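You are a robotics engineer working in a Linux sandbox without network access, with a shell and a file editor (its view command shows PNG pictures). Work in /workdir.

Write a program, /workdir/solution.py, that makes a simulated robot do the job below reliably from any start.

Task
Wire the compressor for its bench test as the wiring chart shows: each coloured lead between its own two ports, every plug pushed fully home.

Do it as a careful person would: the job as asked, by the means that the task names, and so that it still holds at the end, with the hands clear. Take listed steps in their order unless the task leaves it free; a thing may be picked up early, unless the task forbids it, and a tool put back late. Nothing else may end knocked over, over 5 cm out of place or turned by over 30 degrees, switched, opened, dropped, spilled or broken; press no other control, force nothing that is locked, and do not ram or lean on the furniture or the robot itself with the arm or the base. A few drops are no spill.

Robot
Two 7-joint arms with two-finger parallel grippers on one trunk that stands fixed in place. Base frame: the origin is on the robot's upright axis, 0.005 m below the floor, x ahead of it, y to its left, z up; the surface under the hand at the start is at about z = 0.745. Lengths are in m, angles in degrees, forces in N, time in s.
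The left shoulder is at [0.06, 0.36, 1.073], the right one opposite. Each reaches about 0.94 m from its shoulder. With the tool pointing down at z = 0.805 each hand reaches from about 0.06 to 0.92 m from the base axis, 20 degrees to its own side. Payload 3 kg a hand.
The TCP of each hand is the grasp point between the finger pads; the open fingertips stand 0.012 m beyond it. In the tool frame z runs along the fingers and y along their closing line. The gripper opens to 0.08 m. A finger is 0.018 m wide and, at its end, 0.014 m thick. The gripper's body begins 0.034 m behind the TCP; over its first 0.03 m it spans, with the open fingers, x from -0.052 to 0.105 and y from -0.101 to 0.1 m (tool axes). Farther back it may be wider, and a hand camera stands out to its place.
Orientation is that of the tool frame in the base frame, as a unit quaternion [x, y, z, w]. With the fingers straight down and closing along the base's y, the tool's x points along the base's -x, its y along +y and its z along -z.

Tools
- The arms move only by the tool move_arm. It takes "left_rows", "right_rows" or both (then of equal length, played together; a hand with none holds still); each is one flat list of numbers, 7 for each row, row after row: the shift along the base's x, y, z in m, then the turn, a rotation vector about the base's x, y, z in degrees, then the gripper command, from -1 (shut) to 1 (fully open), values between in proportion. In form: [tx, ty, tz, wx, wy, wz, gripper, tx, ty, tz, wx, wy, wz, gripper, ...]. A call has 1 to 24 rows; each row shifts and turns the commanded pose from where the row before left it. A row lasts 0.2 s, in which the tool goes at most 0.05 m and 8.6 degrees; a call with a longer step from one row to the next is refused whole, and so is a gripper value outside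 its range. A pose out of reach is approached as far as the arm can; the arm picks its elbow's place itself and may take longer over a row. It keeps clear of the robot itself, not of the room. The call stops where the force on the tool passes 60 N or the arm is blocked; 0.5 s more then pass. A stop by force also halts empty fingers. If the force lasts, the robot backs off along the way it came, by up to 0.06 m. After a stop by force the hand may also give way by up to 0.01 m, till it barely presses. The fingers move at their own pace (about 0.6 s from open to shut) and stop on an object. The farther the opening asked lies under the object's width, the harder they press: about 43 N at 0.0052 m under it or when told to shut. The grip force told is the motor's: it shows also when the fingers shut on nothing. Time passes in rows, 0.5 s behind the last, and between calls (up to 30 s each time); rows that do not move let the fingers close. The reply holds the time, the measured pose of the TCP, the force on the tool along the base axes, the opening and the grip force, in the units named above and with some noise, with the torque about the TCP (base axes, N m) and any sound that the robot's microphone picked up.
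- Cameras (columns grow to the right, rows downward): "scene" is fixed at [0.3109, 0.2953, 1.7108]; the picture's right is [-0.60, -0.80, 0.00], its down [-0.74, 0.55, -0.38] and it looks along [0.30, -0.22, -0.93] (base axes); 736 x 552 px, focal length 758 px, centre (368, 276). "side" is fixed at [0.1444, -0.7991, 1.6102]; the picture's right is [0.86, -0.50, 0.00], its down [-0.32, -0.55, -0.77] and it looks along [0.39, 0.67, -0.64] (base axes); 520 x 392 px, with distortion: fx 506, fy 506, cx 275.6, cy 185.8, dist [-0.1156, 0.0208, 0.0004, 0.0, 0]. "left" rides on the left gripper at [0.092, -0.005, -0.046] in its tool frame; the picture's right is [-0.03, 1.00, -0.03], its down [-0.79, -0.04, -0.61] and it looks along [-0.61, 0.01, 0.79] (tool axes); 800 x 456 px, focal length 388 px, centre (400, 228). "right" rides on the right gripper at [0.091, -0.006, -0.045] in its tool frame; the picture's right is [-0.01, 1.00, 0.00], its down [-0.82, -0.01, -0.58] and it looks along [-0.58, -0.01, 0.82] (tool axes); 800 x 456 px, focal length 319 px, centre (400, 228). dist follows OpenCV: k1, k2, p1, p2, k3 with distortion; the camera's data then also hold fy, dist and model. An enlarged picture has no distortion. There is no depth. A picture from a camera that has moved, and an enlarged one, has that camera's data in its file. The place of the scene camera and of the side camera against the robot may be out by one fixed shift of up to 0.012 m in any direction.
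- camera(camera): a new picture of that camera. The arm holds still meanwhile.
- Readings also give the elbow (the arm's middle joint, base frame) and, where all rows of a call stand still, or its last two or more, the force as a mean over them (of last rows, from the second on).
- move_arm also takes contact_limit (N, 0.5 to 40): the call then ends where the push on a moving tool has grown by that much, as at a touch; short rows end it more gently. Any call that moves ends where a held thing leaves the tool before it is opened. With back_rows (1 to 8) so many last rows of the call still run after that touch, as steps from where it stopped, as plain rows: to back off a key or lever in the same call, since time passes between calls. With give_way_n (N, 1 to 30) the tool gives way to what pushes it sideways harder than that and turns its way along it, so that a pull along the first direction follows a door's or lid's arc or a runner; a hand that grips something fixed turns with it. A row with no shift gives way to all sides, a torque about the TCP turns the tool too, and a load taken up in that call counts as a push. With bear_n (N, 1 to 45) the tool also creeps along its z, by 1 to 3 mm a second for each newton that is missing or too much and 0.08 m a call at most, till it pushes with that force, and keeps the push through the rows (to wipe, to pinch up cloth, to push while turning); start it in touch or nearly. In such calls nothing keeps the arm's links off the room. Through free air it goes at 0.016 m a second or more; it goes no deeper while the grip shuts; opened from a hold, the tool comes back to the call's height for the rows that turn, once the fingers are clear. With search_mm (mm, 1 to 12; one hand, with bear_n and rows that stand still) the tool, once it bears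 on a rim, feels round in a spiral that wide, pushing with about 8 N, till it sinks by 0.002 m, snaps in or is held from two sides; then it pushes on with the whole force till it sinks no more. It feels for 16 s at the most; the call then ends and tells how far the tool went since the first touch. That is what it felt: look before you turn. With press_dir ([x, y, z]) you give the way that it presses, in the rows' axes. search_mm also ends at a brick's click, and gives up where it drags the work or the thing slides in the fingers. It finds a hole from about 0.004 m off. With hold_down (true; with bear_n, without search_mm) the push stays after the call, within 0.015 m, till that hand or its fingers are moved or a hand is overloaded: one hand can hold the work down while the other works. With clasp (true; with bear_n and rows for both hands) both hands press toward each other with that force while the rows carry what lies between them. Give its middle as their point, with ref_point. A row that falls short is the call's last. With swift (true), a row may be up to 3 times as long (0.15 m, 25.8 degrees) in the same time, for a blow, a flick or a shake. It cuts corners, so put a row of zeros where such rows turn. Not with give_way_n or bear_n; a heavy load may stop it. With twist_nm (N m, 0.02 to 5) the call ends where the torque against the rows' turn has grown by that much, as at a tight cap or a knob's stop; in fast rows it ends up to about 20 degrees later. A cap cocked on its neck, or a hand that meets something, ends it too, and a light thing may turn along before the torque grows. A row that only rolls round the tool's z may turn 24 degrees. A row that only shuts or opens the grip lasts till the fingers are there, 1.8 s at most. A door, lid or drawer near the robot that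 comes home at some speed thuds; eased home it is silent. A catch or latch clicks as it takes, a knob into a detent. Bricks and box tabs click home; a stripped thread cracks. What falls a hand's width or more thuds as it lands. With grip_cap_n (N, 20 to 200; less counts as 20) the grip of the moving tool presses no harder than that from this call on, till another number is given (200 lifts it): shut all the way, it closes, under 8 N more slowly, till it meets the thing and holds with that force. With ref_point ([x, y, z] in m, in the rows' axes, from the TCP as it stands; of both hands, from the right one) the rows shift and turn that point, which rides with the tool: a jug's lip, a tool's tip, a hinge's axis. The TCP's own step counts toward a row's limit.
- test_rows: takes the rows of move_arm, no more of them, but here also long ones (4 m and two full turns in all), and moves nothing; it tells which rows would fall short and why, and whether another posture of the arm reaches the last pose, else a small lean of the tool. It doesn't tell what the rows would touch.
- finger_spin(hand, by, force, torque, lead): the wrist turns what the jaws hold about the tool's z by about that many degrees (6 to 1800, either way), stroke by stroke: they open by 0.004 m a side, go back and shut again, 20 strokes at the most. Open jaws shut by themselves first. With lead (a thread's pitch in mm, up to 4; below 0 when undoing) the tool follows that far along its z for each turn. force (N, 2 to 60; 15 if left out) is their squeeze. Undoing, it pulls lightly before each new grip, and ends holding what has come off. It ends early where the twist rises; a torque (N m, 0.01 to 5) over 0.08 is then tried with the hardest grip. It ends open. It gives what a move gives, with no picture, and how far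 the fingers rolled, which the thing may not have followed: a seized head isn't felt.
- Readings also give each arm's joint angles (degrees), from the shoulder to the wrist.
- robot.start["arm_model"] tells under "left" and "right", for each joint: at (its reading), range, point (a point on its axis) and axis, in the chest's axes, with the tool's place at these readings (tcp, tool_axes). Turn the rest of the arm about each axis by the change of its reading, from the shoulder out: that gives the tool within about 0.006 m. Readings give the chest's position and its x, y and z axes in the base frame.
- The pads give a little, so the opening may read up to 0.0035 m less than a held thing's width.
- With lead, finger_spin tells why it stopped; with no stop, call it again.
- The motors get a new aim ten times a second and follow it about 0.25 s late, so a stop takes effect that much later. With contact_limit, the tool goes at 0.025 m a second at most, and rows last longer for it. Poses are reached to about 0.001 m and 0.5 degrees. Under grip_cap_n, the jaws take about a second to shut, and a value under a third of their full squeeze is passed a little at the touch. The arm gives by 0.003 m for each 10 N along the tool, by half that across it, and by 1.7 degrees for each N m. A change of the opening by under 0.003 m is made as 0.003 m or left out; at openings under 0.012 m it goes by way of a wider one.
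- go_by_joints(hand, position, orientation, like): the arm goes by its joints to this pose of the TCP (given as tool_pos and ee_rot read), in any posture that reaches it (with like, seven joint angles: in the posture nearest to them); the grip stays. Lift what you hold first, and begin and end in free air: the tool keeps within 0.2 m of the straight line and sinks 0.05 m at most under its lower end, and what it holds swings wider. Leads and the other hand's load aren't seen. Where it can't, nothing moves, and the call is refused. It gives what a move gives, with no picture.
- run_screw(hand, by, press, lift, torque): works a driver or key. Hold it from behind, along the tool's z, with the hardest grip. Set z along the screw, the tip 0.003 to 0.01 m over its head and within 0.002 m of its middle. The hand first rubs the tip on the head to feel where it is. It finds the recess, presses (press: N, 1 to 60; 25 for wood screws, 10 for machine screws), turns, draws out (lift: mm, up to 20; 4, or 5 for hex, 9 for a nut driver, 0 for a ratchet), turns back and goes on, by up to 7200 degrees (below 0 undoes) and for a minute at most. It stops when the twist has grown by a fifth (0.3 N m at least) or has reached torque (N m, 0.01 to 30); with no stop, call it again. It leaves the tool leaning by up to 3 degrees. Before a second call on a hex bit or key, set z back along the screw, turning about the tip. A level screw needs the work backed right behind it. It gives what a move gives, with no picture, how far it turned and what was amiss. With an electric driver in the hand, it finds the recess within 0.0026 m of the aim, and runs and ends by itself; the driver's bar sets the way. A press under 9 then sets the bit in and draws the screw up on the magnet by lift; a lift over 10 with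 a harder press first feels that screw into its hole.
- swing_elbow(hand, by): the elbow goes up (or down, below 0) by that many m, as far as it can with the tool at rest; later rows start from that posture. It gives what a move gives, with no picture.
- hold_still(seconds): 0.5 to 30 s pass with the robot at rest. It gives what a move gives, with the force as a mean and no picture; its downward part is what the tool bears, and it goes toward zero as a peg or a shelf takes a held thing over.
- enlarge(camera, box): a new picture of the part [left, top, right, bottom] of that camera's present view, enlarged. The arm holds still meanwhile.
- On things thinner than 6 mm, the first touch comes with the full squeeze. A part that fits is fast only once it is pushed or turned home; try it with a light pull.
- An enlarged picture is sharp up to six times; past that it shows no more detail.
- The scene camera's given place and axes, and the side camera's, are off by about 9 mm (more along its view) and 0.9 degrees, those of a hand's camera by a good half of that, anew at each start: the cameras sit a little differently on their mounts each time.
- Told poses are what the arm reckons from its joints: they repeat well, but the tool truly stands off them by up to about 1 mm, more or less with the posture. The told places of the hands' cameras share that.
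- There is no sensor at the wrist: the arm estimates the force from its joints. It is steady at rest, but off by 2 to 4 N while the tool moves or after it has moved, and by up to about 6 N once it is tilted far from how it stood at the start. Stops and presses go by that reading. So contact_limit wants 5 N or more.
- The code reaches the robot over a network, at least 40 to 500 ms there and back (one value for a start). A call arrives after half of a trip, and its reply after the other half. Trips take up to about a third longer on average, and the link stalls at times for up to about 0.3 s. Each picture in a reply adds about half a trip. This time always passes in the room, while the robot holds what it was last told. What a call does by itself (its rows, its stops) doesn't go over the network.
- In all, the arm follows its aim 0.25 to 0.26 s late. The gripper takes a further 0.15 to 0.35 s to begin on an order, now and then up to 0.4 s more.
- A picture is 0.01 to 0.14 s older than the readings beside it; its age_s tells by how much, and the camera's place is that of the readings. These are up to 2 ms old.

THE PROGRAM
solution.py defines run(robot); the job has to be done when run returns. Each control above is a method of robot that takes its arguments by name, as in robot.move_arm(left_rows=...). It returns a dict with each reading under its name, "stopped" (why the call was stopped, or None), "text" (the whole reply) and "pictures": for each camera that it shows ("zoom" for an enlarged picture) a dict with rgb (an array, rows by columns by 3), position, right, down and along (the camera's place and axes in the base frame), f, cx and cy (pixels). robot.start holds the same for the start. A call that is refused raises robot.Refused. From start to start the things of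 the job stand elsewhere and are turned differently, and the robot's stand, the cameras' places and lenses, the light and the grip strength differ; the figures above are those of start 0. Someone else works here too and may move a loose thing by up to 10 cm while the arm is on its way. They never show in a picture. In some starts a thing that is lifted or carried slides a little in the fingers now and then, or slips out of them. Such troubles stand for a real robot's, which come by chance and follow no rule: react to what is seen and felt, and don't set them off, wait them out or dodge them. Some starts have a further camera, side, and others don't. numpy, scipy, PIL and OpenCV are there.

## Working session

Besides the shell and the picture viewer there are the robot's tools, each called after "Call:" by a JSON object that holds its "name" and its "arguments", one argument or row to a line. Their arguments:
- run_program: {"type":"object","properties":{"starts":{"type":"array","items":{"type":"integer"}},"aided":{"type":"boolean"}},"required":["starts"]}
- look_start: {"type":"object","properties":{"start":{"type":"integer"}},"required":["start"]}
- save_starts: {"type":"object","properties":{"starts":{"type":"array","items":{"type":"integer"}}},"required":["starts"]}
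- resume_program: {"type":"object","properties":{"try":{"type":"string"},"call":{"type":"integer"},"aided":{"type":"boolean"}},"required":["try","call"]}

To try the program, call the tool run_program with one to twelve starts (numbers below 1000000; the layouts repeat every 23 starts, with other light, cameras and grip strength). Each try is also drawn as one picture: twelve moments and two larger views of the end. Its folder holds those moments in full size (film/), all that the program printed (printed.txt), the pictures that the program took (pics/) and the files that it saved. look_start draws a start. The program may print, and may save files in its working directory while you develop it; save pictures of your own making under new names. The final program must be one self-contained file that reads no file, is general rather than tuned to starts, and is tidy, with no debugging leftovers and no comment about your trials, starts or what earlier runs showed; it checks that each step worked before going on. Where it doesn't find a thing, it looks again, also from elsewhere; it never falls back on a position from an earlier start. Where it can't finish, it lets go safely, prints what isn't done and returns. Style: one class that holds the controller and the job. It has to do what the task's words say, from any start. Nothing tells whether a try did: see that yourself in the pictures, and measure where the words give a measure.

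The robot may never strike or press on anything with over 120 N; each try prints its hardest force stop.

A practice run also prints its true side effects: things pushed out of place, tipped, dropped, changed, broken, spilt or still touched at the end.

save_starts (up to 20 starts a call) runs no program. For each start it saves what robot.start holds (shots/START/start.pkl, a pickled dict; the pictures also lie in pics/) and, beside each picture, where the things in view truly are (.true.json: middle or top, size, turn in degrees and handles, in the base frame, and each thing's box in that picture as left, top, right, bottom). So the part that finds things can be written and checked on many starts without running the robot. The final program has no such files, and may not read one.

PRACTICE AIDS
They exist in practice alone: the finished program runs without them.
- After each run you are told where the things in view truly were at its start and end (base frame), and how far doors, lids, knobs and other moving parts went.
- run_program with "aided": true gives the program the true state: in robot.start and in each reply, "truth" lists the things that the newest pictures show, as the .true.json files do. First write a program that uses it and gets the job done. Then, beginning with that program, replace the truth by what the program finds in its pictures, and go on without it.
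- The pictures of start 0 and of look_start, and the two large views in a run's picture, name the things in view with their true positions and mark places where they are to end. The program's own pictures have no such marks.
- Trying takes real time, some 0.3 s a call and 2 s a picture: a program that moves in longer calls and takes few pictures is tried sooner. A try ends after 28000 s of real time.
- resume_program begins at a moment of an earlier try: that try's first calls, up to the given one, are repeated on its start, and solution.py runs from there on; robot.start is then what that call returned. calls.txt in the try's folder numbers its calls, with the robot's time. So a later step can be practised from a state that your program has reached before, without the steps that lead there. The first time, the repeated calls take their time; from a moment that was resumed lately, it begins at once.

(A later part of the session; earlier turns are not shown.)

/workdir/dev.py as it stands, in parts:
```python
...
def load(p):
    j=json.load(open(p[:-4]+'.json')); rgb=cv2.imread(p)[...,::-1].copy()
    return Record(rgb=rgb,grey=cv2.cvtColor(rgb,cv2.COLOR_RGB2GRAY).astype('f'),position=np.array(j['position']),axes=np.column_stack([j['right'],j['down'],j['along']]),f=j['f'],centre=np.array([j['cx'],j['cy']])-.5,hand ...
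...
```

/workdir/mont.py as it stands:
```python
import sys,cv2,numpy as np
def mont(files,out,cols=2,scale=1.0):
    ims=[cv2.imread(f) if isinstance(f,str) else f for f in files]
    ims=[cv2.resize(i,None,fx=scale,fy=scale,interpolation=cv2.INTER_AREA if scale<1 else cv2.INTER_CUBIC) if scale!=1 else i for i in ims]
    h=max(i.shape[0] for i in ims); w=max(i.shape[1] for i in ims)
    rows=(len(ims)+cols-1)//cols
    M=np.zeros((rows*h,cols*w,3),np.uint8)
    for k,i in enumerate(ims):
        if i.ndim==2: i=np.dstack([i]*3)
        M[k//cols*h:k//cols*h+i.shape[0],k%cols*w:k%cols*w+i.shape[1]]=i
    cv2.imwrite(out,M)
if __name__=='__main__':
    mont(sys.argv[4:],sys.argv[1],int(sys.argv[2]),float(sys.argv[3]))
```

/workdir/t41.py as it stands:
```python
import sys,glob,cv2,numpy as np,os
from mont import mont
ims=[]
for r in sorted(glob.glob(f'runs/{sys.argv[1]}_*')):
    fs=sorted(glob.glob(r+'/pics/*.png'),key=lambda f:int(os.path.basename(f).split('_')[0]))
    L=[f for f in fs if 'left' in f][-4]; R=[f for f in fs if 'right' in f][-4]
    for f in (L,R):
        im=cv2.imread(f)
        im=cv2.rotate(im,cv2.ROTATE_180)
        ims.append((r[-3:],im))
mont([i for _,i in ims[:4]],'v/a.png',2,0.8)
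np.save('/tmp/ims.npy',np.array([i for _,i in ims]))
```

```bash
cd /workdir && cat > t43.py <<'E'
import sys
for r in sys.argv[1:]:
    L=[l.split() for l in open(f'runs/{r}/calls.txt')]
    print(r); run=[]; t0=0
    for n,t,_,name in [l[:4] for l in L]:
        t=float(t)
        if name=='move_arm': run.append((n,round(t-t0,1)))
        else:
            if len(run)>15: print(' ',run[0][0],' '.join(str(d) for _,d in run))
            run=[]
        t0=t
E
python3 t43.py 026_start137 026_start127
```

```text
026_start137
  343 1.8 0.9 2.5 1.4 3.4 6.5 2.5 1.2 1.3 2.1 1.1 1.2 1.1 1.1 1.1 1.0 1.1 2.8 2.4 2.1 1.2
  377 1.7 1.0 2.5 1.3 3.3 6.6 2.4 1.3 1.2 2.1 1.1 1.1 1.1 1.0 1.1 1.1 1.1 2.1 2.4 1.6 1.4
  411 1.8 0.9 2.5 1.5 3.2 9.7 2.4 1.3 1.2 2.1 1.0 1.1 1.1 1.1 1.2 1.1 1.0 1.1 2.3 2.4 1.6 1.5
  445 2.2 0.9 2.5 1.5 3.3 7.5 2.5 1.3 1.2 2.1 1.1 1.1 1.0 1.1 1.1 1.1 1.0 1.7 2.4 1.9 1.2
  479 1.7 0.9 2.8 1.5 3.3 9.5 2.4 1.3 1.2 2.1 4.3 1.1 1.0 1.1 1.1 1.9 2.3 1.9 1.7
  510 2.0 0.8 2.5 1.3 3.3 9.6 2.5 1.3 1.2 2.1 1.1 1.1 1.0 1.1 1.1 1.1 1.0 1.1 1.7 2.4 1.7 1.3
  545 1.7 0.8 2.5 1.5 3.2 11.8 2.4 1.3 1.3 2.0 1.1 1.1 1.1 1.2 1.0 1.1 1.1 1.7 2.3 1.9 1.6
  578 1.8 0.8 2.5 1.3 3.2 10.8 2.4 1.2 1.3 2.1 1.1 1.0 1.1 1.1 1.1 1.1 1.1 1.8 2.4 1.5 1.6
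  611 1.8 0.9 2.4 1.5 3.3 14.8 2.4 1.3 1.3 2.0 1.1 1.1 1.1 1.1 1.0 1.1 1.1 1.0 1.7 2.4 1.9 1.3
  648 2.3 1.0 2.5 1.4 3.3 12.5 2.4 1.3 1.2 2.1 1.1 1.1 1.0 1.1 1.1 1.0 1.1 1.1 1.1 2.5 2.3 1.7 1.6
  683 2.2 0.9 2.5 1.5 3.2 19.6 2.4 1.2 1.3 1.9 10.1 1.1 1.0 1.1 1.1 1.1 1.1 1.0 1.1 1.1 1.1 1.0 1.1 1.1 1.0 1.1 1.1 1.1 1.0 1.1 1.1 1.1 1.1 1.0 1.3 1.1 1.1 1.0 1.1 1.1 1.1 1.1 1.0 1.2 1.9 2.5 19.4 3.5 1.2 1.3 2.9 1.7 1.5
  755 2.2 1.0 2.5 1.5 3.2 19.6 2.3 1.3 1.3 2.1 1.1 1.0 1.1 1.1 1.1 1.0 1.1 1.1 1.7 2.3 1.9 1.3
  792 2.2 0.9 2.4 1.5 3.3 14.3 2.4 1.4 1.3 2.1 1.1 1.0 1.1 1.1 1.1 1.0 1.1 1.1 1.7 2.3 2.2 1.4
026_start127
  343 2.1 0.9 2.4 1.3 3.2 6.9 2.4 1.2 1.1 1.2 5.5 1.0 1.0 0.9 1.0 1.0 0.9 1.0 1.6 2.1 1.5 1.2
  378 2.1 0.7 2.4 1.5 3.2 7.2 2.3 1.1 1.2 1.9 0.9 1.0 1.0 0.9 1.0 0.9 1.0 1.0 0.9 1.0 1.8 2.1 1.8 1.2
  415 1.6 0.9 2.4 1.4 3.2 11.3 2.2 1.2 1.1 1.8 3.2 1.0 0.9 1.0 1.0 0.9 1.0 0.9 1.6 2.2 1.7 1.5
  471 1.6 0.8 2.4 1.1 3.2 7.8 2.4 1.1 1.2 2.0 1.0 1.0 1.0 0.9 1.0 0.9 1.0 0.9 1.0 1.0 1.1 1.0 2.2 2.2 1.8 1.3
  509 2.1 0.7 2.4 1.3 3.2 10.2 2.2 1.1 1.2 1.9 1.0 1.0 0.9 1.0 0.9 1.0 0.9 1.6 2.1 1.8 1.4
  542 1.6 0.9 2.3 1.4 3.2 9.0 2.3 1.2 1.1 1.6 3.1 0.9 1.0 0.9 1.0 1.0 0.9 1.0 1.6 2.1 1.8 1.2
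  579 1.6 0.9 2.4 1.4 3.2 13.2 2.1 1.2 1.1 2.3 0.9 1.0 1.0 0.9 1.0 1.0 0.9 1.0 0.9 1.0 1.8 2.1 1.8 1.1
  640 1.5 0.8 2.4 1.4 3.1 10.7 2.4 1.2 1.1 2.0 0.9 1.0 0.9 1.0 1.0 1.0 0.9 1.0 0.9 1.8 2.2 1.7 1.4
  675 2.1 1.3 2.4 1.3 3.2 14.3 2.2 1.2 1.1 2.1 1.0 1.0 0.9 1.0 1.0 0.9 1.0 0.9 1.0 1.0 1.7 2.2 1.6 1.3
  711 1.6 0.7 2.4 1.2 3.2 13.3 2.3 1.1 1.2 2.2 1.0 0.9 1.0 1.0 0.9 1.0 0.9 1.0 0.9 1.0 1.8 2.2 1.8 1.3
  747 1.5 0.8 2.4 1.3 3.2 19.4 2.2 1.2 1.1 2.2 0.9 1.1 1.0 0.9 1.0 1.0 0.9 1.0 0.9 1.0 1.8 2.1 1.6 1.3
  786 2.0 0.8 2.3 1.4 3.1 14.6 2.2 1.2 1.2 2.2 1.0 1.0 0.9 1.0 0.9 1.0 0.9 1.0 1.0 0.9 1.0 0.9 1.0 0.9 1.0 1.3 2.2 1.9 1.4
  822 1.0 1.8 1.0 2.4 1.1 1.0 1.0 0.9 1.0 0.9 1.0 1.0 0.9 1.0 2.3 2.2 1.7 1.2
```

```bash
cd /workdir && sed -n '715,719p' runs/026_start137/calls.txt; sed -n '809,813p' runs/026_start127/calls.txt; cat > solution.py <<'E'
def run(robot):
    print(robot.start["text"][:1500])
    for camera in ("right", "left"):
        robot.camera(camera=camera)
E
```

```text
715 1343.1 s move_arm
716 1344.1 s move_arm
717 1345.4 s move_arm
718 1346.5 s move_arm
719 1347.6 s move_arm
809 1385.2 s move_arm
810 1386.2 s move_arm
811 1387.5 s move_arm
812 1389.7 s move_arm
813 1391.6 s move_arm
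```

Call:
{"name": "resume_program", "arguments": {
  "try": "026_start137",
  "call": 717
}}

```text
start 137: the program ran to its end; ended at 1346 s after 2 calls; force stops 0; side effects: yellow test lead a is still touched; picture: runs/028_start137/film.png
truly, at the start (base frame, m): brown test lead middle [0.744, 0.316, 0.745]; brown test plug middle [0.743, 0.505, 0.748], turned -7.0 degrees; brown test plug middle [0.745, 0.127, 0.748], turned -5.0 degrees; black test lead middle [0.711, 0.098, 0.745]; black test plug middle [0.674, 0.359, 0.748], turned 12.0 degrees; black test plug middle [0.748, -0.164, 0.748], turned 18.0 degrees; blue test lead middle [0.663, 0.214, 0.745]; blue test plug middle [0.662, 0.454, 0.748], turned 7.0 degrees; blue test plug middle [0.669, -0.024, 0.748], turned 173.0 degrees; red test lead middle [0.662, -0.002, 0.747]; red test plug middle [0.576, 0.192, 0.749], turned 36.0 degrees; red test plug middle [0.689, -0.218, 0.748], turned -176.0 degrees; yellow test lead middle [0.541, 0.277, 0.745]; yellow test plug middle [0.491, 0.491, 0.748], turned 11.0 degrees; yellow test plug middle [0.591, 0.064, 0.748], turned 8.0 degrees; green test lead middle [0.602, 0.183, 0.744]
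truly, at the end (base frame, m): brown test lead middle [0.67, 0.311, 0.756]; brown test plug middle [0.759, 0.4, 0.77], turned -84.0 degrees; brown test plug middle [0.772, 0.237, 0.77], turned 150.0 degrees; black test lead middle [0.666, 0.045, 0.752]; black test plug middle [0.775, 0.2, 0.77], turned -29.0 degrees; black test plug middle [0.8, -0.092, 0.77], turned -96.0 degrees; blue test lead middle [0.66, 0.229, 0.755]; blue test plug middle [0.762, 0.363, 0.77], turned -17.0 degrees; blue test plug middle [0.784, 0.111, 0.77], turned -88.0 degrees; red test lead middle [0.687, -0.033, 0.756]; red test plug middle [0.788, 0.074, 0.77], turned -54.0 degrees; red test plug middle [0.803, -0.129, 0.77], turned -135.0 degrees; yellow test lead middle [0.585, -0.048, 0.749]; yellow test plug middle [0.78, 0.036, 0.766], turned 8.0 degrees; yellow test plug middle [0.417, -0.186, 0.749], turned -44.0 degrees; green test lead middle [0.655, 0.127, 0.753]
clock: 1345.4
left_tool_pos: [0.7709, 0.0353, 0.7738]
left_ee_rot: [0.984, 0.042, 0.175, -0.007]
left_ft_force: [-50.8, 0.4, 4.3]
left_moment: [0.06, 0.67, 0.05]
left_gripper_width: 0.0112
left_gripper_force: 52.9
left_joint angles: [12.9, 60.8, 16.3, 75.1, -43.2, 33.3, -122.0]
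left_elbow: [0.361, 0.267, 1.1581]
right_tool_pos: [0.628, -0.2214, 1.1621]
right_ee_rot: [0.993, 0.043, 0.106, -0.002]
right_ft_force: [2.6, -0.3, 1.2]
right_moment: [-0.23, 0.16, 0.17]
right_gripper_width: 0.0799
right_gripper_force: 0.0
right_joint angles: [25.8, -2.8, -11.3, 111.7, -3.2, 59.3, -169.1]
right_elbow: [0.1259, -0.3459, 1.3929]
left joints allow a turn about the tool's z of: [90.0, -280.0]
chest position: [-0.0014, -0.0, 1.0728]
chest axes: [[1.0, 0.0, 0.0012], [0.0, 1.0, 0.0], [-0.0012, 0.0, 1.0]]
```

Call:
{"name": "resume_program", "arguments": {
  "try": "026_start127",
  "call": 811
}}

```text
start 127: the program ran to its end; ended at 1388 s after 2 calls; force stops 1, the hardest at 68 N; side effects: none; picture: runs/029_start127/film.png
truly, at the start (base frame, m): brown test lead middle [0.759, 0.183, 0.739]; brown test plug middle [0.744, 0.373, 0.743], turned 2.0 degrees; brown test plug middle [0.774, -0.008, 0.743], turned 4.0 degrees; black test lead middle [0.709, 0.128, 0.739]; black test plug middle [0.68, 0.392, 0.743], turned 15.0 degrees; black test plug middle [0.738, -0.137, 0.743], turned 24.0 degrees; blue test lead middle [0.658, 0.035, 0.739]; blue test plug middle [0.634, 0.275, 0.743], turned 12.0 degrees; blue test plug middle [0.681, -0.205, 0.743], turned 21.0 degrees; red test lead middle [0.625, -0.051, 0.739]; red test plug middle [0.616, 0.17, 0.743], turned 1.0 degrees; red test plug middle [0.633, -0.272, 0.743], turned 5.0 degrees; yellow test lead middle [0.562, 0.169, 0.74]; yellow test plug middle [0.497, 0.377, 0.743], turned -175.0 degrees; yellow test plug middle [0.695, 0.007, 0.743], turned -17.0 degrees; green test lead middle [0.577, 0.166, 0.739]
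truly, at the end (base frame, m): brown test lead middle [0.683, 0.249, 0.751]; brown test plug middle [0.776, 0.336, 0.766], turned -86.0 degrees; brown test plug middle [0.784, 0.171, 0.766], turned -143.0 degrees; black test lead middle [0.669, -0.018, 0.747]; black test plug middle [0.786, 0.13, 0.766], turned 52.0 degrees; black test plug middle [0.799, -0.159, 0.766], turned -103.0 degrees; blue test lead middle [0.669, 0.167, 0.75]; blue test plug middle [0.778, 0.295, 0.767], turned 3.0 degrees; blue test plug middle [0.789, 0.046, 0.766], turned -91.0 degrees; red test lead middle [0.685, -0.099, 0.751]; red test plug middle [0.79, 0.006, 0.766], turned -10.0 degrees; red test plug middle [0.8, -0.199, 0.766], turned -95.0 degrees; yellow test lead middle [0.686, -0.137, 0.752]; yellow test plug middle [0.793, -0.035, 0.767], turned -76.0 degrees; yellow test plug middle [0.8, -0.239, 0.766], turned -149.0 degrees; green test lead middle [0.659, 0.064, 0.75]
clock: 1387.5
left_tool_pos: [0.5955, 0.3684, 1.1554]
left_ee_rot: [0.995, 0.021, 0.102, -0.001]
left_ft_force: [-0.4, 0.9, 0.8]
left_mean force: [-0.44, 0.94, 0.79]
left_moment: [-0.02, -0.03, -0.04]
left_gripper_width: 0.0796
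left_gripper_force: 0.1
left_joint angles: [1.0, -11.2, -1.7, 122.0, -0.7, 57.6, -177.9]
left_elbow: [0.0791, 0.3619, 1.3991]
right_tool_pos: [0.7906, -0.2387, 0.7735]
right_ee_rot: [0.984, 0.018, 0.176, -0.002]
right_ft_force: [0.3, -1.0, 0.1]
right_mean force: [0.23, -1.0, 1.04]
right_moment: [0.03, 0.07, -0.24]
right_gripper_width: 0.0173
right_gripper_force: 0.1
right_joint angles: [-4.6, 53.4, 14.3, 91.1, -37.1, 19.3, -146.8]
right_elbow: [0.362, -0.364, 1.1971]
right joints allow a turn about the tool's z of: [330.0, -70.0]
chest position: [0.0001, -0.0, 1.073]
chest axes: [[1.0, 0.0, 0.0], [0.0, 1.0, 0.0], [0.0, 0.0, 1.0]]
stops so far: 1, the hardest at 68 N
```

```bash
cd /workdir && cp final_026.py solution.py && cmp solution.py runs/026_start126/solution.py && echo restored; ls -d runs/02[89]*; ls runs/02[89]*/pics
```

```text
restored
runs/028_start137
runs/029_start127
runs/028_start137/pics:
780_right.json
780_right.png
781_left.json
781_left.png

runs/029_start127/pics:
875_right.json
875_right.png
876_left.json
876_left.png
```

Call:
{"name": "run_program", "arguments": {
  "starts": [144,145,146,147,148,149,150,151,152,153,154,155]
}}

```text
start 144: the program ran to its end; ended at 1754 s after 1027 calls; force stops 0; side effects: none; picture: runs/030_start144/film.png
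truly, at the start (base frame, m): brown test lead middle [0.737, 0.073, 0.753]; brown test plug middle [0.73, 0.262, 0.755], turned 0.0 degrees; brown test plug middle [0.731, -0.115, 0.755], turned 175.0 degrees; black test lead middle [0.749, 0.105, 0.751]; black test plug middle [0.805, 0.363, 0.755], turned -14.0 degrees; black test plug middle [0.677, -0.148, 0.755], turned 166.0 degrees; blue test lead middle [0.66, 0.076, 0.752]; blue test plug middle [0.681, 0.314, 0.755], turned 2.0 degrees; blue test plug middle [0.64, -0.163, 0.755], turned 4.0 degrees; red test lead middle [0.624, -0.081, 0.752]; red test plug middle [0.621, 0.138, 0.755], turned 3.0 degrees; red test plug middle [0.628, -0.301, 0.755], turned 0.0 degrees; yellow test lead middle [0.604, 0.165, 0.753]; yellow test plug middle [0.612, 0.384, 0.756], turned 175.0 degrees; yellow test plug middle [0.632, -0.047, 0.756], turned 22.0 degrees; green test lead middle [0.577, -0.072, 0.753]
truly, at the end (base frame, m): brown test lead middle [0.687, 0.202, 0.763]; brown test plug middle [0.786, 0.281, 0.777], turned 87.0 degrees; brown test plug middle [0.779, 0.117, 0.777], turned 88.0 degrees; black test lead middle [0.651, -0.063, 0.759]; black test plug middle [0.778, 0.079, 0.777], turned 87.0 degrees; black test plug middle [0.766, -0.212, 0.777], turned 91.0 degrees; blue test lead middle [0.667, 0.12, 0.762]; blue test plug middle [0.784, 0.243, 0.777], turned -45.0 degrees; blue test plug middle [0.776, -0.009, 0.777], turned -139.0 degrees; red test lead middle [0.661, -0.143, 0.762]; red test plug middle [0.774, -0.047, 0.777], turned 39.0 degrees; red test plug middle [0.764, -0.25, 0.777], turned -139.0 degrees; yellow test lead middle [0.666, -0.166, 0.768]; yellow test plug middle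 [0.772, -0.084, 0.777], turned -55.0 degrees; yellow test plug middle [0.763, -0.288, 0.777], turned -93.0 degrees; green test lead middle [0.648, 0.016, 0.762]
All leads are wired as the chart shows.

start 145: the program ran to its end; ended at 1297 s after 782 calls; force stops 0; side effects: none; picture: runs/030_start145/film.png
truly, at the start (base frame, m): brown test lead middle [0.693, 0.149, 0.74]; brown test plug middle [0.706, 0.341, 0.744], turned -5.0 degrees; brown test plug middle [0.68, -0.042, 0.744], turned -4.0 degrees; black test lead middle [0.661, 0.013, 0.739]; black test plug middle [0.67, 0.28, 0.744], turned 12.0 degrees; black test plug middle [0.652, -0.253, 0.744], turned 23.0 degrees; blue test lead middle [0.618, 0.189, 0.74]; blue test plug middle [0.646, 0.429, 0.744], turned 12.0 degrees; blue test plug middle [0.59, -0.051, 0.744], turned 10.0 degrees; red test lead middle [0.57, 0.02, 0.74]; red test plug middle [0.573, 0.242, 0.744], turned 5.0 degrees; red test plug middle [0.567, -0.202, 0.744], turned 9.0 degrees; yellow test lead middle [0.564, 0.177, 0.74]; yellow test plug middle [0.581, 0.398, 0.744], turned -1.0 degrees; yellow test plug middle [0.547, -0.044, 0.744], turned -1.0 degrees; green test lead middle [0.536, 0.174, 0.739]
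truly, at the end (base frame, m): brown test lead middle [0.651, 0.269, 0.752]; brown test plug middle [0.754, 0.344, 0.768], turned -93.0 degrees; brown test plug middle [0.743, 0.179, 0.768], turned -134.0 degrees; black test lead middle [0.608, 0.004, 0.748]; black test plug middle [0.74, 0.138, 0.768], turned 63.0 degrees; black test plug middle [0.722, -0.15, 0.768], turned 126.0 degrees; blue test lead middle [0.627, 0.188, 0.751]; blue test plug middle [0.751, 0.303, 0.768], turned 65.0 degrees; blue test plug middle [0.734, 0.055, 0.768], turned -102.0 degrees; red test lead middle [0.616, -0.081, 0.751]; red test plug middle [0.732, 0.014, 0.768], turned 13.0 degrees; red test plug middle [0.719, -0.191, 0.768], turned -98.0 degrees; yellow test lead middle [0.613, -0.12, 0.752]; yellow test plug middle [0.729, -0.027, 0.768], turned 79.0 degrees; yellow test plug middle [0.717, -0.232, 0.768], turned -97.0 degrees; green test lead middle [0.606, 0.087, 0.751]
All leads are wired as the chart shows.

start 146: the program ran to its end; ended at 1848 s after 968 calls; force stops 0; side effects: none; picture: runs/030_start146/film.png
truly, at the start (base frame, m): brown test lead middle [0.743, 0.207, 0.739]; brown test plug middle [0.757, 0.398, 0.742], turned 173.0 degrees; brown test plug middle [0.714, 0.019, 0.742], turned -18.0 degrees; black test lead middle [0.699, 0.001, 0.738]; black test plug middle [0.722, 0.264, 0.742], turned 167.0 degrees; black test plug middle [0.678, -0.263, 0.742], turned -8.0 degrees; blue test lead middle [0.708, 0.125, 0.739]; blue test plug middle [0.658, 0.352, 0.742], turned 175.0 degrees; blue test plug middle [0.742, -0.1, 0.742], turned -14.0 degrees; red test lead middle [0.525, 0.017, 0.738]; red test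 plug middle [0.477, 0.234, 0.742], turned 14.0 degrees; red test plug middle [0.572, -0.199, 0.742], turned -74.0 degrees; yellow test lead middle [0.593, 0.137, 0.739]; yellow test plug middle [0.607, 0.356, 0.742], turned -3.0 degrees; yellow test plug middle [0.581, -0.083, 0.742], turned 176.0 degrees; green test lead middle [0.57, -0.038, 0.738]
truly, at the end (base frame, m): brown test lead middle [0.653, 0.238, 0.753]; brown test plug middle [0.749, 0.322, 0.766], turned -82.0 degrees; brown test plug middle [0.753, 0.157, 0.766], turned -169.0 degrees; black test lead middle [0.635, -0.048, 0.747]; black test plug middle [0.754, 0.115, 0.766], turned -62.0 degrees; black test plug middle [0.76, -0.173, 0.766], turned -145.0 degrees; blue test lead middle [0.638, 0.158, 0.748]; blue test plug middle [0.75, 0.281, 0.766], turned -44.0 degrees; blue test plug middle [0.755, 0.032, 0.766], turned 94.0 degrees; red test lead middle [0.648, -0.112, 0.753]; red test plug middle [0.756, -0.009, 0.766], turned -79.0 degrees; red test plug middle [0.761, -0.215, 0.766], turned -133.0 degrees; yellow test lead middle [0.649, -0.153, 0.75]; yellow test plug middle [0.757, -0.05, 0.766], turned -46.0 degrees; yellow test plug middle [0.762, -0.255, 0.766], turned -92.0 degrees; green test lead middle [0.625, 0.053, 0.748]
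All leads are wired as the chart shows.

start 147: the program ran to its end; ended at 1368 s after 811 calls; force stops 0; side effects: none; picture: runs/030_start147/film.png
truly, at the start (base frame, m): brown test lead middle [0.722, 0.276, 0.738]; brown test plug middle [0.704, 0.465, 0.742], turned -1.0 degrees; brown test plug middle [0.742, 0.086, 0.742], turned -4.0 degrees; black test lead middle [0.682, 0.069, 0.741]; black test plug middle [0.666, 0.335, 0.742], turned -1.0 degrees; black test plug middle [0.671, -0.193, 0.742], turned 168.0 degrees; blue test lead middle [0.7, 0.117, 0.739]; blue test plug middle [0.75, 0.353, 0.742], turned -19.0 degrees; blue test plug middle [0.647, -0.118, 0.742], turned 167.0 degrees; red test lead middle [0.595, 0.026, 0.738]; red test plug middle [0.598, 0.247, 0.742], turned -179.0 degrees; red test plug middle [0.592, -0.196, 0.742], turned 8.0 degrees; yellow test lead middle [0.537, 0.132, 0.739]; yellow test plug middle [0.48, 0.346, 0.742], turned 31.0 degrees; yellow test plug middle [0.583, -0.084, 0.743], turned -104.0 degrees; green test lead middle [0.596, 0.199, 0.739]
truly, at the end (base frame, m): brown test lead middle [0.655, 0.269, 0.75]; brown test plug middle [0.749, 0.355, 0.766], turned -68.0 degrees; brown test plug middle [0.757, 0.19, 0.766], turned -93.0 degrees; black test lead middle [0.642, 0.001, 0.747]; black test plug middle [0.759, 0.149, 0.766], turned 51.0 degrees; black test plug middle [0.773, -0.139, 0.766], turned -105.0 degrees; blue test lead middle [0.642, 0.183, 0.748]; blue test plug middle [0.751, 0.315, 0.766], turned 90.0 degrees; blue test plug middle [0.763, 0.066, 0.766], turned 93.0 degrees; red test lead middle [0.66, -0.081, 0.75]; red test plug middle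 [0.765, 0.025, 0.766], turned 62.0 degrees; red test plug middle [0.776, -0.18, 0.766], turned 98.0 degrees; yellow test lead middle [0.662, -0.121, 0.75]; yellow test plug middle [0.767, -0.016, 0.766], turned -56.0 degrees; yellow test plug middle [0.778, -0.221, 0.766], turned -114.0 degrees; green test lead middle [0.632, 0.083, 0.748]
All leads are wired as the chart shows.

start 148: the program ran to its end; ended at 1453 s after 836 calls; force stops 0; side effects: none; picture: runs/030_start148/film.png
truly, at the start (base frame, m): brown test lead middle [0.722, 0.155, 0.741]; brown test plug middle [0.727, 0.347, 0.745], turned -3.0 degrees; brown test plug middle [0.716, -0.036, 0.745], turned -2.0 degrees; black test lead middle [0.745, 0.001, 0.741]; black test plug middle [0.759, 0.267, 0.745], turned 11.0 degrees; black test plug middle [0.731, -0.265, 0.745], turned 22.0 degrees; blue test lead middle [0.659, 0.14, 0.741]; blue test plug middle [0.662, 0.381, 0.745], turned 15.0 degrees; blue test plug middle [0.655, -0.102, 0.745], turned 14.0 degrees; red test lead middle [0.6, -0.017, 0.741]; red test plug middle [0.614, 0.203, 0.745], turned 179.0 degrees; red test plug middle [0.588, -0.238, 0.745], turned -7.0 degrees; yellow test lead middle [0.597, 0.11, 0.743]; yellow test plug middle [0.606, 0.332, 0.745], turned -4.0 degrees; yellow test plug middle [0.577, -0.11, 0.745], turned 175.0 degrees; green test lead middle [0.575, -0.007, 0.741]
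truly, at the end (base frame, m): brown test lead middle [0.688, 0.226, 0.753]; brown test plug middle [0.789, 0.305, 0.769], turned 88.0 degrees; brown test plug middle [0.782, 0.14, 0.769], turned 88.0 degrees; black test lead middle [0.653, -0.039, 0.749]; black test plug middle [0.781, 0.099, 0.769], turned -54.0 degrees; black test plug middle [0.772, -0.19, 0.769], turned 108.0 degrees; blue test lead middle [0.667, 0.145, 0.752]; blue test plug middle [0.787, 0.264, 0.769], turned -22.0 degrees; blue test plug middle [0.778, 0.015, 0.769], turned -95.0 degrees; red test lead middle [0.663, -0.124, 0.752]; red test plug middle [0.776, -0.026, 0.769], turned -46.0 degrees; red test plug middle [0.771, -0.231, 0.769], turned -95.0 degrees; yellow test lead middle [0.662, -0.163, 0.753]; yellow test plug middle [0.776, -0.067, 0.769], turned -57.0 degrees; yellow test plug middle [0.768, -0.272, 0.769], turned -103.0 degrees; green test lead middle [0.649, 0.043, 0.752]
All leads are wired as the chart shows.

start 149: the program ran to its end; ended at 1625 s after 928 calls; force stops 0; side effects: none; picture: runs/030_start149/film.png
truly, at the start (base frame, m): brown test lead middle [0.722, 0.197, 0.745]; brown test plug middle [0.724, 0.387, 0.748], turned -4.0 degrees; brown test plug middle [0.692, 0.01, 0.748], turned -36.0 degrees; black test lead middle [0.712, 0.133, 0.743]; black test plug middle [0.684, 0.396, 0.748], turned -1.0 degrees; black test plug middle [0.742, -0.13, 0.748], turned 0.0 degrees; blue test lead middle [0.645, 0.156, 0.743]; blue test plug middle [0.627, 0.396, 0.748], turned 17.0 degrees; blue test plug middle [0.663, -0.084, 0.748], turned 17.0 degrees; red test lead middle [0.631, -0.017, 0.743]; red test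 plug middle [0.601, 0.202, 0.748], turned 10.0 degrees; red test plug middle [0.662, -0.235, 0.748], turned 12.0 degrees; yellow test lead middle [0.554, 0.136, 0.743]; yellow test plug middle [0.574, 0.351, 0.748], turned -17.0 degrees; yellow test plug middle [0.587, -0.081, 0.748], turned 10.0 degrees; green test lead middle [0.518, 0.128, 0.743]
truly, at the end (base frame, m): brown test lead middle [0.678, 0.278, 0.758]; brown test plug middle [0.773, 0.364, 0.77], turned 91.0 degrees; brown test plug middle [0.776, 0.199, 0.77], turned 91.0 degrees; black test lead middle [0.66, 0.037, 0.753]; black test plug middle [0.776, 0.16, 0.77], turned 72.0 degrees; black test plug middle [0.781, -0.131, 0.77], turned -144.0 degrees; blue test lead middle [0.661, 0.198, 0.754]; blue test plug middle [0.773, 0.324, 0.77], turned 19.0 degrees; blue test plug middle [0.778, 0.074, 0.77], turned -92.0 degrees; red test lead middle [0.671, -0.068, 0.754]; red test plug middle [0.779, 0.034, 0.77], turned -77.0 degrees; red test plug middle [0.782, -0.17, 0.77], turned -93.0 degrees; yellow test lead middle [0.672, -0.107, 0.755]; yellow test plug middle [0.78, -0.005, 0.77], turned 90.0 degrees; yellow test plug middle [0.783, -0.21, 0.77], turned -126.0 degrees; green test lead middle [0.647, 0.094, 0.754]
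A step failed and will be tried anew: the brown lead is caught
All leads are wired as the chart shows.

start 150: the program ran to its end; ended at 1408 s after 788 calls; force stops 0; side effects: none; picture: runs/030_start150/film.png
truly, at the start (base frame, m): brown test lead middle [0.759, 0.182, 0.739]; brown test plug middle [0.744, 0.373, 0.743], turned 2.0 degrees; brown test plug middle [0.774, -0.008, 0.743], turned 4.0 degrees; black test lead middle [0.709, 0.128, 0.739]; black test plug middle [0.68, 0.392, 0.743], turned 16.0 degrees; black test plug middle [0.738, -0.137, 0.743], turned 26.0 degrees; blue test lead middle [0.658, 0.035, 0.739]; blue test plug middle [0.635, 0.275, 0.743], turned 20.0 degrees; blue test plug middle [0.681, -0.205, 0.743], turned 30.0 degrees; red test lead middle [0.625, -0.051, 0.739]; red test plug middle [0.616, 0.17, 0.743], turned 180.0 degrees; red test plug middle [0.633, -0.272, 0.743], turned 9.0 degrees; yellow test lead middle [0.561, 0.168, 0.74]; yellow test plug middle [0.497, 0.377, 0.743], turned 122.0 degrees; yellow test plug middle [0.692, 0.003, 0.744], turned 58.0 degrees; green test lead middle [0.577, 0.165, 0.739]
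truly, at the end (base frame, m): brown test lead middle [0.683, 0.249, 0.751]; brown test plug middle [0.776, 0.335, 0.767], turned -87.0 degrees; brown test plug middle [0.784, 0.17, 0.766], turned 143.0 degrees; black test lead middle [0.669, -0.018, 0.747]; black test plug middle [0.786, 0.13, 0.766], turned -53.0 degrees; black test plug middle [0.799, -0.159, 0.766], turned -95.0 degrees; blue test lead middle [0.669, 0.164, 0.75]; blue test plug middle [0.778, 0.295, 0.766], turned -41.0 degrees; blue test plug middle [0.789, 0.046, 0.766], turned 138.0 degrees; red test lead middle [0.686, -0.1, 0.751]; red test plug middle [0.791, 0.005, 0.766], turned -61.0 degrees; red test plug middle [0.801, -0.2, 0.766], turned -105.0 degrees; yellow test lead middle [0.688, -0.139, 0.753]; yellow test plug middle [0.793, -0.035, 0.767], turned -67.0 degrees; yellow test plug middle [0.802, -0.24, 0.767], turned 81.0 degrees; green test lead middle [0.658, 0.063, 0.749]
All leads are wired as the chart shows.

start 151: the program ran to its end; ended at 1524 s after 880 calls; force stops 0; side effects: none; picture: runs/030_start151/film.png
truly, at the start (base frame, m): brown test lead middle [0.748, 0.129, 0.737]; brown test plug middle [0.736, 0.319, 0.741], turned -5.0 degrees; brown test plug middle [0.76, -0.06, 0.741], turned -2.0 degrees; black test lead middle [0.717, 0.185, 0.738]; black test plug middle [0.708, 0.448, 0.741], turned -152.0 degrees; black test plug middle [0.706, -0.08, 0.741], turned -2.0 degrees; blue test lead middle [0.713, 0.273, 0.738]; blue test plug middle [0.728, 0.51, 0.741], turned -2.0 degrees; blue test plug middle [0.681, 0.038, 0.741], turned 166.0 degrees; red test lead middle [0.74, -0.026, 0.738]; red test plug middle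 [0.761, 0.193, 0.741], turned -72.0 degrees; red test plug middle [0.72, -0.244, 0.741], turned -162.0 degrees; yellow test lead middle [0.584, 0.167, 0.737]; yellow test plug middle [0.58, 0.386, 0.741], turned 4.0 degrees; yellow test plug middle [0.547, -0.046, 0.741], turned -22.0 degrees; green test lead middle [0.612, 0.137, 0.737]
truly, at the end (base frame, m): brown test lead middle [0.684, 0.297, 0.749]; brown test plug middle [0.773, 0.395, 0.763], turned -86.0 degrees; brown test plug middle [0.784, 0.231, 0.763], turned -92.0 degrees; black test lead middle [0.674, 0.041, 0.746]; black test plug middle [0.787, 0.193, 0.763], turned -78.0 degrees; black test plug middle [0.806, -0.098, 0.763], turned -123.0 degrees; blue test lead middle [0.671, 0.224, 0.747]; blue test plug middle [0.776, 0.357, 0.763], turned -62.0 degrees; blue test plug middle [0.794, 0.106, 0.763], turned -166.0 degrees; red test lead middle [0.694, -0.041, 0.747]; red test plug middle [0.796, 0.068, 0.763], turned -85.0 degrees; red test plug middle [0.809, -0.136, 0.763], turned -113.0 degrees; yellow test lead middle [0.696, -0.076, 0.749]; yellow test plug middle [0.799, 0.03, 0.763], turned 74.0 degrees; yellow test plug middle [0.811, -0.174, 0.763], turned 177.0 degrees; green test lead middle [0.664, 0.124, 0.747]
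All leads are wired as the chart shows.

start 152: the program ran to its end; ended at 1573 s after 940 calls; force stops 0; side effects: none; picture: runs/030_start152/film.png
truly, at the start (base frame, m): brown test lead middle [0.697, 0.286, 0.745]; brown test plug middle [0.698, 0.477, 0.748], turned 171.0 degrees; brown test plug middle [0.711, 0.094, 0.748], turned -1.0 degrees; black test lead middle [0.698, 0.079, 0.744]; black test plug middle [0.734, 0.344, 0.748], turned -34.0 degrees; black test plug middle [0.66, -0.185, 0.748], turned -5.0 degrees; blue test lead middle [0.688, 0.249, 0.748]; blue test plug middle [0.746, 0.479, 0.749], turned -93.0 degrees; blue test plug middle [0.614, 0.02, 0.748], turned -6.0 degrees; red test lead middle [0.588, 0.035, 0.744]; red test plug middle [0.562, 0.256, 0.748], turned 16.0 degrees; red test plug middle [0.613, -0.186, 0.748], turned 18.0 degrees; yellow test lead middle [0.659, 0.192, 0.746]; yellow test plug middle [0.598, 0.403, 0.748], turned 11.0 degrees; yellow test plug middle [0.703, -0.023, 0.749], turned -82.0 degrees; green test lead middle [0.528, 0.101, 0.744]
truly, at the end (base frame, m): brown test lead middle [0.646, 0.305, 0.757]; brown test plug middle [0.745, 0.386, 0.773], turned 88.0 degrees; brown test plug middle [0.742, 0.22, 0.773], turned 89.0 degrees; black test lead middle [0.615, 0.034, 0.756]; black test plug middle [0.741, 0.178, 0.773], turned 89.0 degrees; black test plug middle [0.736, -0.11, 0.773], turned 89.0 degrees; blue test lead middle [0.626, 0.225, 0.755]; blue test plug middle [0.745, 0.344, 0.773], turned 76.0 degrees; blue test plug middle [0.739, 0.096, 0.773], turned -99.0 degrees; red test lead middle [0.624, -0.046, 0.759]; red test plug middle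 [0.738, 0.054, 0.773], turned -53.0 degrees; red test plug middle [0.734, -0.152, 0.773], turned -107.0 degrees; yellow test lead middle [0.626, -0.085, 0.756]; yellow test plug middle [0.737, 0.012, 0.773], turned 83.0 degrees; yellow test plug middle [0.734, -0.194, 0.773], turned 91.0 degrees; green test lead middle [0.608, 0.122, 0.755]
A step failed and will be tried anew: something is in the way of the fingers at the yellow lead
All leads are wired as the chart shows.

start 153: the program ran to its end; ended at 1517 s after 875 calls; force stops 0; side effects: none; picture: runs/030_start153/film.png
truly, at the start (base frame, m): brown test lead middle [0.696, 0.256, 0.751]; brown test plug middle [0.669, 0.446, 0.756], turned 4.0 degrees; brown test plug middle [0.722, 0.065, 0.756], turned 7.0 degrees; black test lead middle [0.653, 0.216, 0.751]; black test plug middle [0.604, 0.479, 0.756], turned 26.0 degrees; black test plug middle [0.701, -0.046, 0.756], turned 37.0 degrees; blue test lead middle [0.737, 0.093, 0.751]; blue test plug middle [0.72, 0.335, 0.756], turned 26.0 degrees; blue test plug middle [0.753, -0.148, 0.756], turned 22.0 degrees; red test lead middle [0.559, 0.096, 0.751]; red test plug middle [0.478, 0.302, 0.756], turned 13.0 degrees; red test plug middle [0.636, -0.111, 0.756], turned 14.0 degrees; yellow test lead middle [0.614, 0.246, 0.751]; yellow test plug middle [0.564, 0.462, 0.756], turned 19.0 degrees; yellow test plug middle [0.664, 0.03, 0.756], turned 23.0 degrees; green test lead middle [0.553, 0.064, 0.752]
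truly, at the end (base frame, m): brown test lead middle [0.636, 0.312, 0.767]; brown test plug middle [0.724, 0.406, 0.779], turned -78.0 degrees; brown test plug middle [0.745, 0.241, 0.78], turned -99.0 degrees; black test lead middle [0.643, 0.044, 0.76]; black test plug middle [0.75, 0.2, 0.78], turned 58.0 degrees; black test plug middle [0.785, -0.086, 0.78], turned -87.0 degrees; blue test lead middle [0.629, 0.226, 0.762]; blue test plug middle [0.729, 0.365, 0.78], turned -82.0 degrees; blue test plug middle [0.759, 0.118, 0.78], turned -83.0 degrees; red test lead middle [0.667, -0.037, 0.764]; red test plug middle [0.764, 0.077, 0.78], turned -74.0 degrees; red test plug middle [0.79, -0.127, 0.78], turned 119.0 degrees; yellow test lead middle [0.672, -0.077, 0.763]; yellow test plug middle [0.769, 0.036, 0.78], turned 80.0 degrees; yellow test plug middle [0.795, -0.168, 0.779], turned -88.0 degrees; green test lead middle [0.626, 0.125, 0.763]
A step failed and will be tried anew: the blue plug did not find its port
All leads are wired as the chart shows.

start 154: the program ran to its end; ended at 1626 s after 840 calls; force stops 0; side effects: none; picture: runs/030_start154/film.png
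truly, at the start (base frame, m): brown test lead middle [0.693, 0.166, 0.737]; brown test plug middle [0.701, 0.356, 0.741], turned -9.0 degrees; brown test plug middle [0.685, -0.024, 0.741], turned -6.0 degrees; black test lead middle [0.658, -0.012, 0.736]; black test plug middle [0.648, 0.253, 0.741], turned 10.0 degrees; black test plug middle [0.668, -0.277, 0.741], turned 19.0 degrees; blue test lead middle [0.722, 0.188, 0.737]; blue test plug middle [0.722, 0.428, 0.741], turned 12.0 degrees; blue test plug middle [0.722, -0.052, 0.741], turned 11.0 degrees; red test lead middle [0.594, -0.074, 0.737]; red test plug middle [0.574, 0.145, 0.741], turned 6.0 degrees; red test plug middle [0.614, -0.293, 0.741], turned 8.0 degrees; yellow test lead middle [0.522, 0.247, 0.737]; yellow test plug middle [0.535, 0.465, 0.741], turned 2.0 degrees; yellow test plug middle [0.449, 0.046, 0.741], turned -36.0 degrees; green test lead middle [0.551, 0.192, 0.736]
truly, at the end (base frame, m): brown test lead middle [0.645, 0.242, 0.751]; brown test plug middle [0.742, 0.324, 0.763], turned -86.0 degrees; brown test plug middle [0.742, 0.16, 0.763], turned 130.0 degrees; black test lead middle [0.619, -0.023, 0.745]; black test plug middle [0.742, 0.121, 0.763], turned 41.0 degrees; black test plug middle [0.742, -0.17, 0.763], turned 105.0 degrees; blue test lead middle [0.629, 0.163, 0.745]; blue test plug middle [0.742, 0.285, 0.763], turned 31.0 degrees; blue test plug middle [0.743, 0.034, 0.763], turned -92.0 degrees; red test lead middle [0.633, -0.105, 0.748]; red test plug middle [0.743, -0.005, 0.763], turned -69.0 degrees; red test plug middle [0.742, -0.209, 0.763], turned -92.0 degrees; yellow test lead middle [0.633, -0.142, 0.75]; yellow test plug middle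 [0.743, -0.043, 0.763], turned 68.0 degrees; yellow test plug middle [0.742, -0.248, 0.763], turned -131.0 degrees; green test lead middle [0.614, 0.059, 0.747]
All leads are wired as the chart shows.

start 155: the program ran to its end; ended at 1328 s after 780 calls; force stops 0; side effects: none; picture: runs/030_start155/film.png
truly, at the start (base frame, m): brown test lead middle [0.765, 0.215, 0.747]; brown test plug middle [0.764, 0.405, 0.751], turned -4.0 degrees; brown test plug middle [0.766, 0.025, 0.751], turned -3.0 degrees; black test lead middle [0.711, 0.023, 0.746]; black test plug middle [0.744, 0.286, 0.751], turned 0.0 degrees; black test plug middle [0.678, -0.24, 0.751], turned 27.0 degrees; blue test lead middle [0.679, 0.188, 0.746]; blue test plug middle [0.679, 0.429, 0.751], turned 12.0 degrees; blue test plug middle [0.678, -0.052, 0.751], turned 12.0 degrees; red test lead middle [0.641, 0.048, 0.747]; red test plug middle [0.62, 0.267, 0.751], turned -82.0 degrees; red test plug middle [0.662, -0.171, 0.751], turned 13.0 degrees; yellow test lead middle [0.597, 0.174, 0.747]; yellow test plug middle [0.599, 0.392, 0.751], turned -10.0 degrees; yellow test plug middle [0.601, -0.045, 0.751], turned -23.0 degrees; green test lead middle [0.613, 0.053, 0.747]
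truly, at the end (base frame, m): brown test lead middle [0.685, 0.252, 0.758]; brown test plug middle [0.779, 0.337, 0.773], turned -81.0 degrees; brown test plug middle [0.785, 0.173, 0.773], turned -178.0 degrees; black test lead middle [0.668, -0.014, 0.754]; black test plug middle [0.786, 0.134, 0.773], turned -60.0 degrees; black test plug middle [0.795, -0.157, 0.773], turned -104.0 degrees; blue test lead middle [0.671, 0.17, 0.757]; blue test plug middle [0.78, 0.298, 0.773], turned 22.0 degrees; blue test plug middle [0.789, 0.047, 0.773], turned -91.0 degrees; red test lead middle [0.685, -0.095, 0.758]; red test plug middle [0.791, 0.008, 0.773], turned -74.0 degrees; red test plug middle [0.797, -0.196, 0.773], turned 101.0 degrees; yellow test lead middle [0.686, -0.133, 0.758]; yellow test plug middle [0.792, -0.03, 0.773], turned -21.0 degrees; yellow test plug middle [0.798, -0.235, 0.773], turned 103.0 degrees; green test lead middle [0.66, 0.068, 0.755]
All leads are wired as the chart shows.
```

```bash
cd /workdir && cat > t44.py <<'E'
import numpy as np
D={
144:[(.786,.281),(.779,.117),(.778,.079),(.766,-.212),(.784,.243),(.776,-.009),(.774,-.047),(.764,-.25),(.772,-.084),(.763,-.288)],
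145:[(.754,.344),(.743,.179),(.74,.138),(.722,-.15),(.751,.303),(.734,.055),(.732,.014),(.719,-.191),(.729,-.027),(.717,-.232)],
146:[(.749,.322),(.753,.157),(.754,.115),(.76,-.173),(.75,.281),(.755,.032),(.756,-.009),(.761,-.215),(.757,-.05),(.762,-.255)],
147:[(.749,.355),(.757,.19),(.759,.149),(.773,-.139),(.751,.315),(.763,.066),(.765,.025),(.776,-.18),(.767,-.016),(.778,-.221)],
148:[(.789,.305),(.782,.14),(.781,.099),(.772,-.19),(.787,.264),(.778,.015),(.776,-.026),(.771,-.231),(.776,-.067),(.768,-.272)],
149:[(.773,.364),(.776,.199),(.776,.16),(.781,-.131),(.773,.324),(.778,.074),(.779,.034),(.782,-.17),(.78,-.005),(.783,-.21)],
150:[(.776,.335),(.784,.17),(.786,.13),(.799,-.159),(.778,.295),(.789,.046),(.791,.005),(.801,-.2),(.793,-.035),(.802,-.24)],
151:[(.773,.395),(.784,.231),(.787,.193),(.806,-.098),(.776,.357),(.794,.106),(.796,.068),(.809,-.136),(.799,.03),(.811,-.174)],
152:[(.745,.386),(.742,.22),(.741,.178),(.736,-.11),(.745,.344),(.739,.096),(.738,.054),(.734,-.152),(.737,.012),(.734,-.194)],
153:[(.724,.406),(.745,.241),(.75,.2),(.785,-.086),(.729,.365),(.759,.118),(.764,.077),(.79,-.127),(.769,.036),(.795,-.168)],
154:[(.742,.324),(.742,.16),(.742,.121),(.742,-.17),(.742,.285),(.743,.034),(.743,-.005),(.742,-.209),(.743,-.043),(.742,-.248)],
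155:[(.779,.337),(.785,.173),(.786,.134),(.795,-.157),(.78,.298),(.789,.047),(.791,.008),(.797,-.196),(.792,-.03),(.798,-.235)]}
for k,v in D.items():
    v=np.array(v); p=np.polyfit(v[:,1],v[:,0],1); r=(v[:,0]-np.polyval(p,v[:,1]))*1000
    print(k, r.round(1), 'most out', r.min().round(1))
E
python3 t44.py; python3 t41.py 030; python3 -c "
import numpy as np,cv2
from mont import mont
a=np.load('/tmp/ims.npy')
b=[cv2.rotate(i[210:440],cv2.ROTATE_180) for i in a]
mont(b[:12],'v/a.png',2,1.0); mont(b[12:],'v/b.png',2,1.0)"; cmp solution.py runs/030_start155/solution.py && echo same
```

```text
144 [-0.2 -0.6 -0.1 -0.4 -0.6  1.5  1.  -0.8  0.5 -0.3] most out -0.8
145 [ 0.5  0.2 -0.2  0.4  0.2 -0.9 -0.2 -0.  -0.6  0.6] most out -0.9
146 [-0.1  0.3  0.4  0.   0.  -0.4 -0.4  0.1 -0.3  0.2] most out -0.4
147 [ 0.2 -0.  -0.1 -0.5  0.2 -0.2 -0.3  0.5 -0.3  0.4] most out -0.5
148 [ 0.8 -0.6 -0.2  0.6  0.2 -0.4 -1.   1.   0.4 -0.6] most out -1.0
149 [ 0.2  0.3 -0.4 -0.5 -0.5  0.1  0.4 -0.2  0.7  0.1] most out -0.5
150 [-0.2  0.3  0.4  0.3 -0.  -0.4 -0.3  0.4 -0.1 -0.4] most out -0.4
151 [-0.5 -0.5 -0.1 -0.6 -0.1  1.1  0.5 -0.1  1.  -0.7] most out -0.7
152 [-0.2  0.2 -0.   0.8  0.7 -0.4 -0.5 -0.4 -0.7  0.5] most out -0.7
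153 [-0.   0.6  0.6  0.3 -0.1 -0.5 -0.6  0.2 -0.7  0.2] most out -0.7
154 [-0.2 -0.3 -0.3 -0.3 -0.2  0.7  0.7 -0.4  0.7 -0.4] most out -0.4
155 [-0.2  0.3  0.  -0.7 -0.5  0.1  0.8 -0.   0.5 -0.3] most out -0.7
same
```

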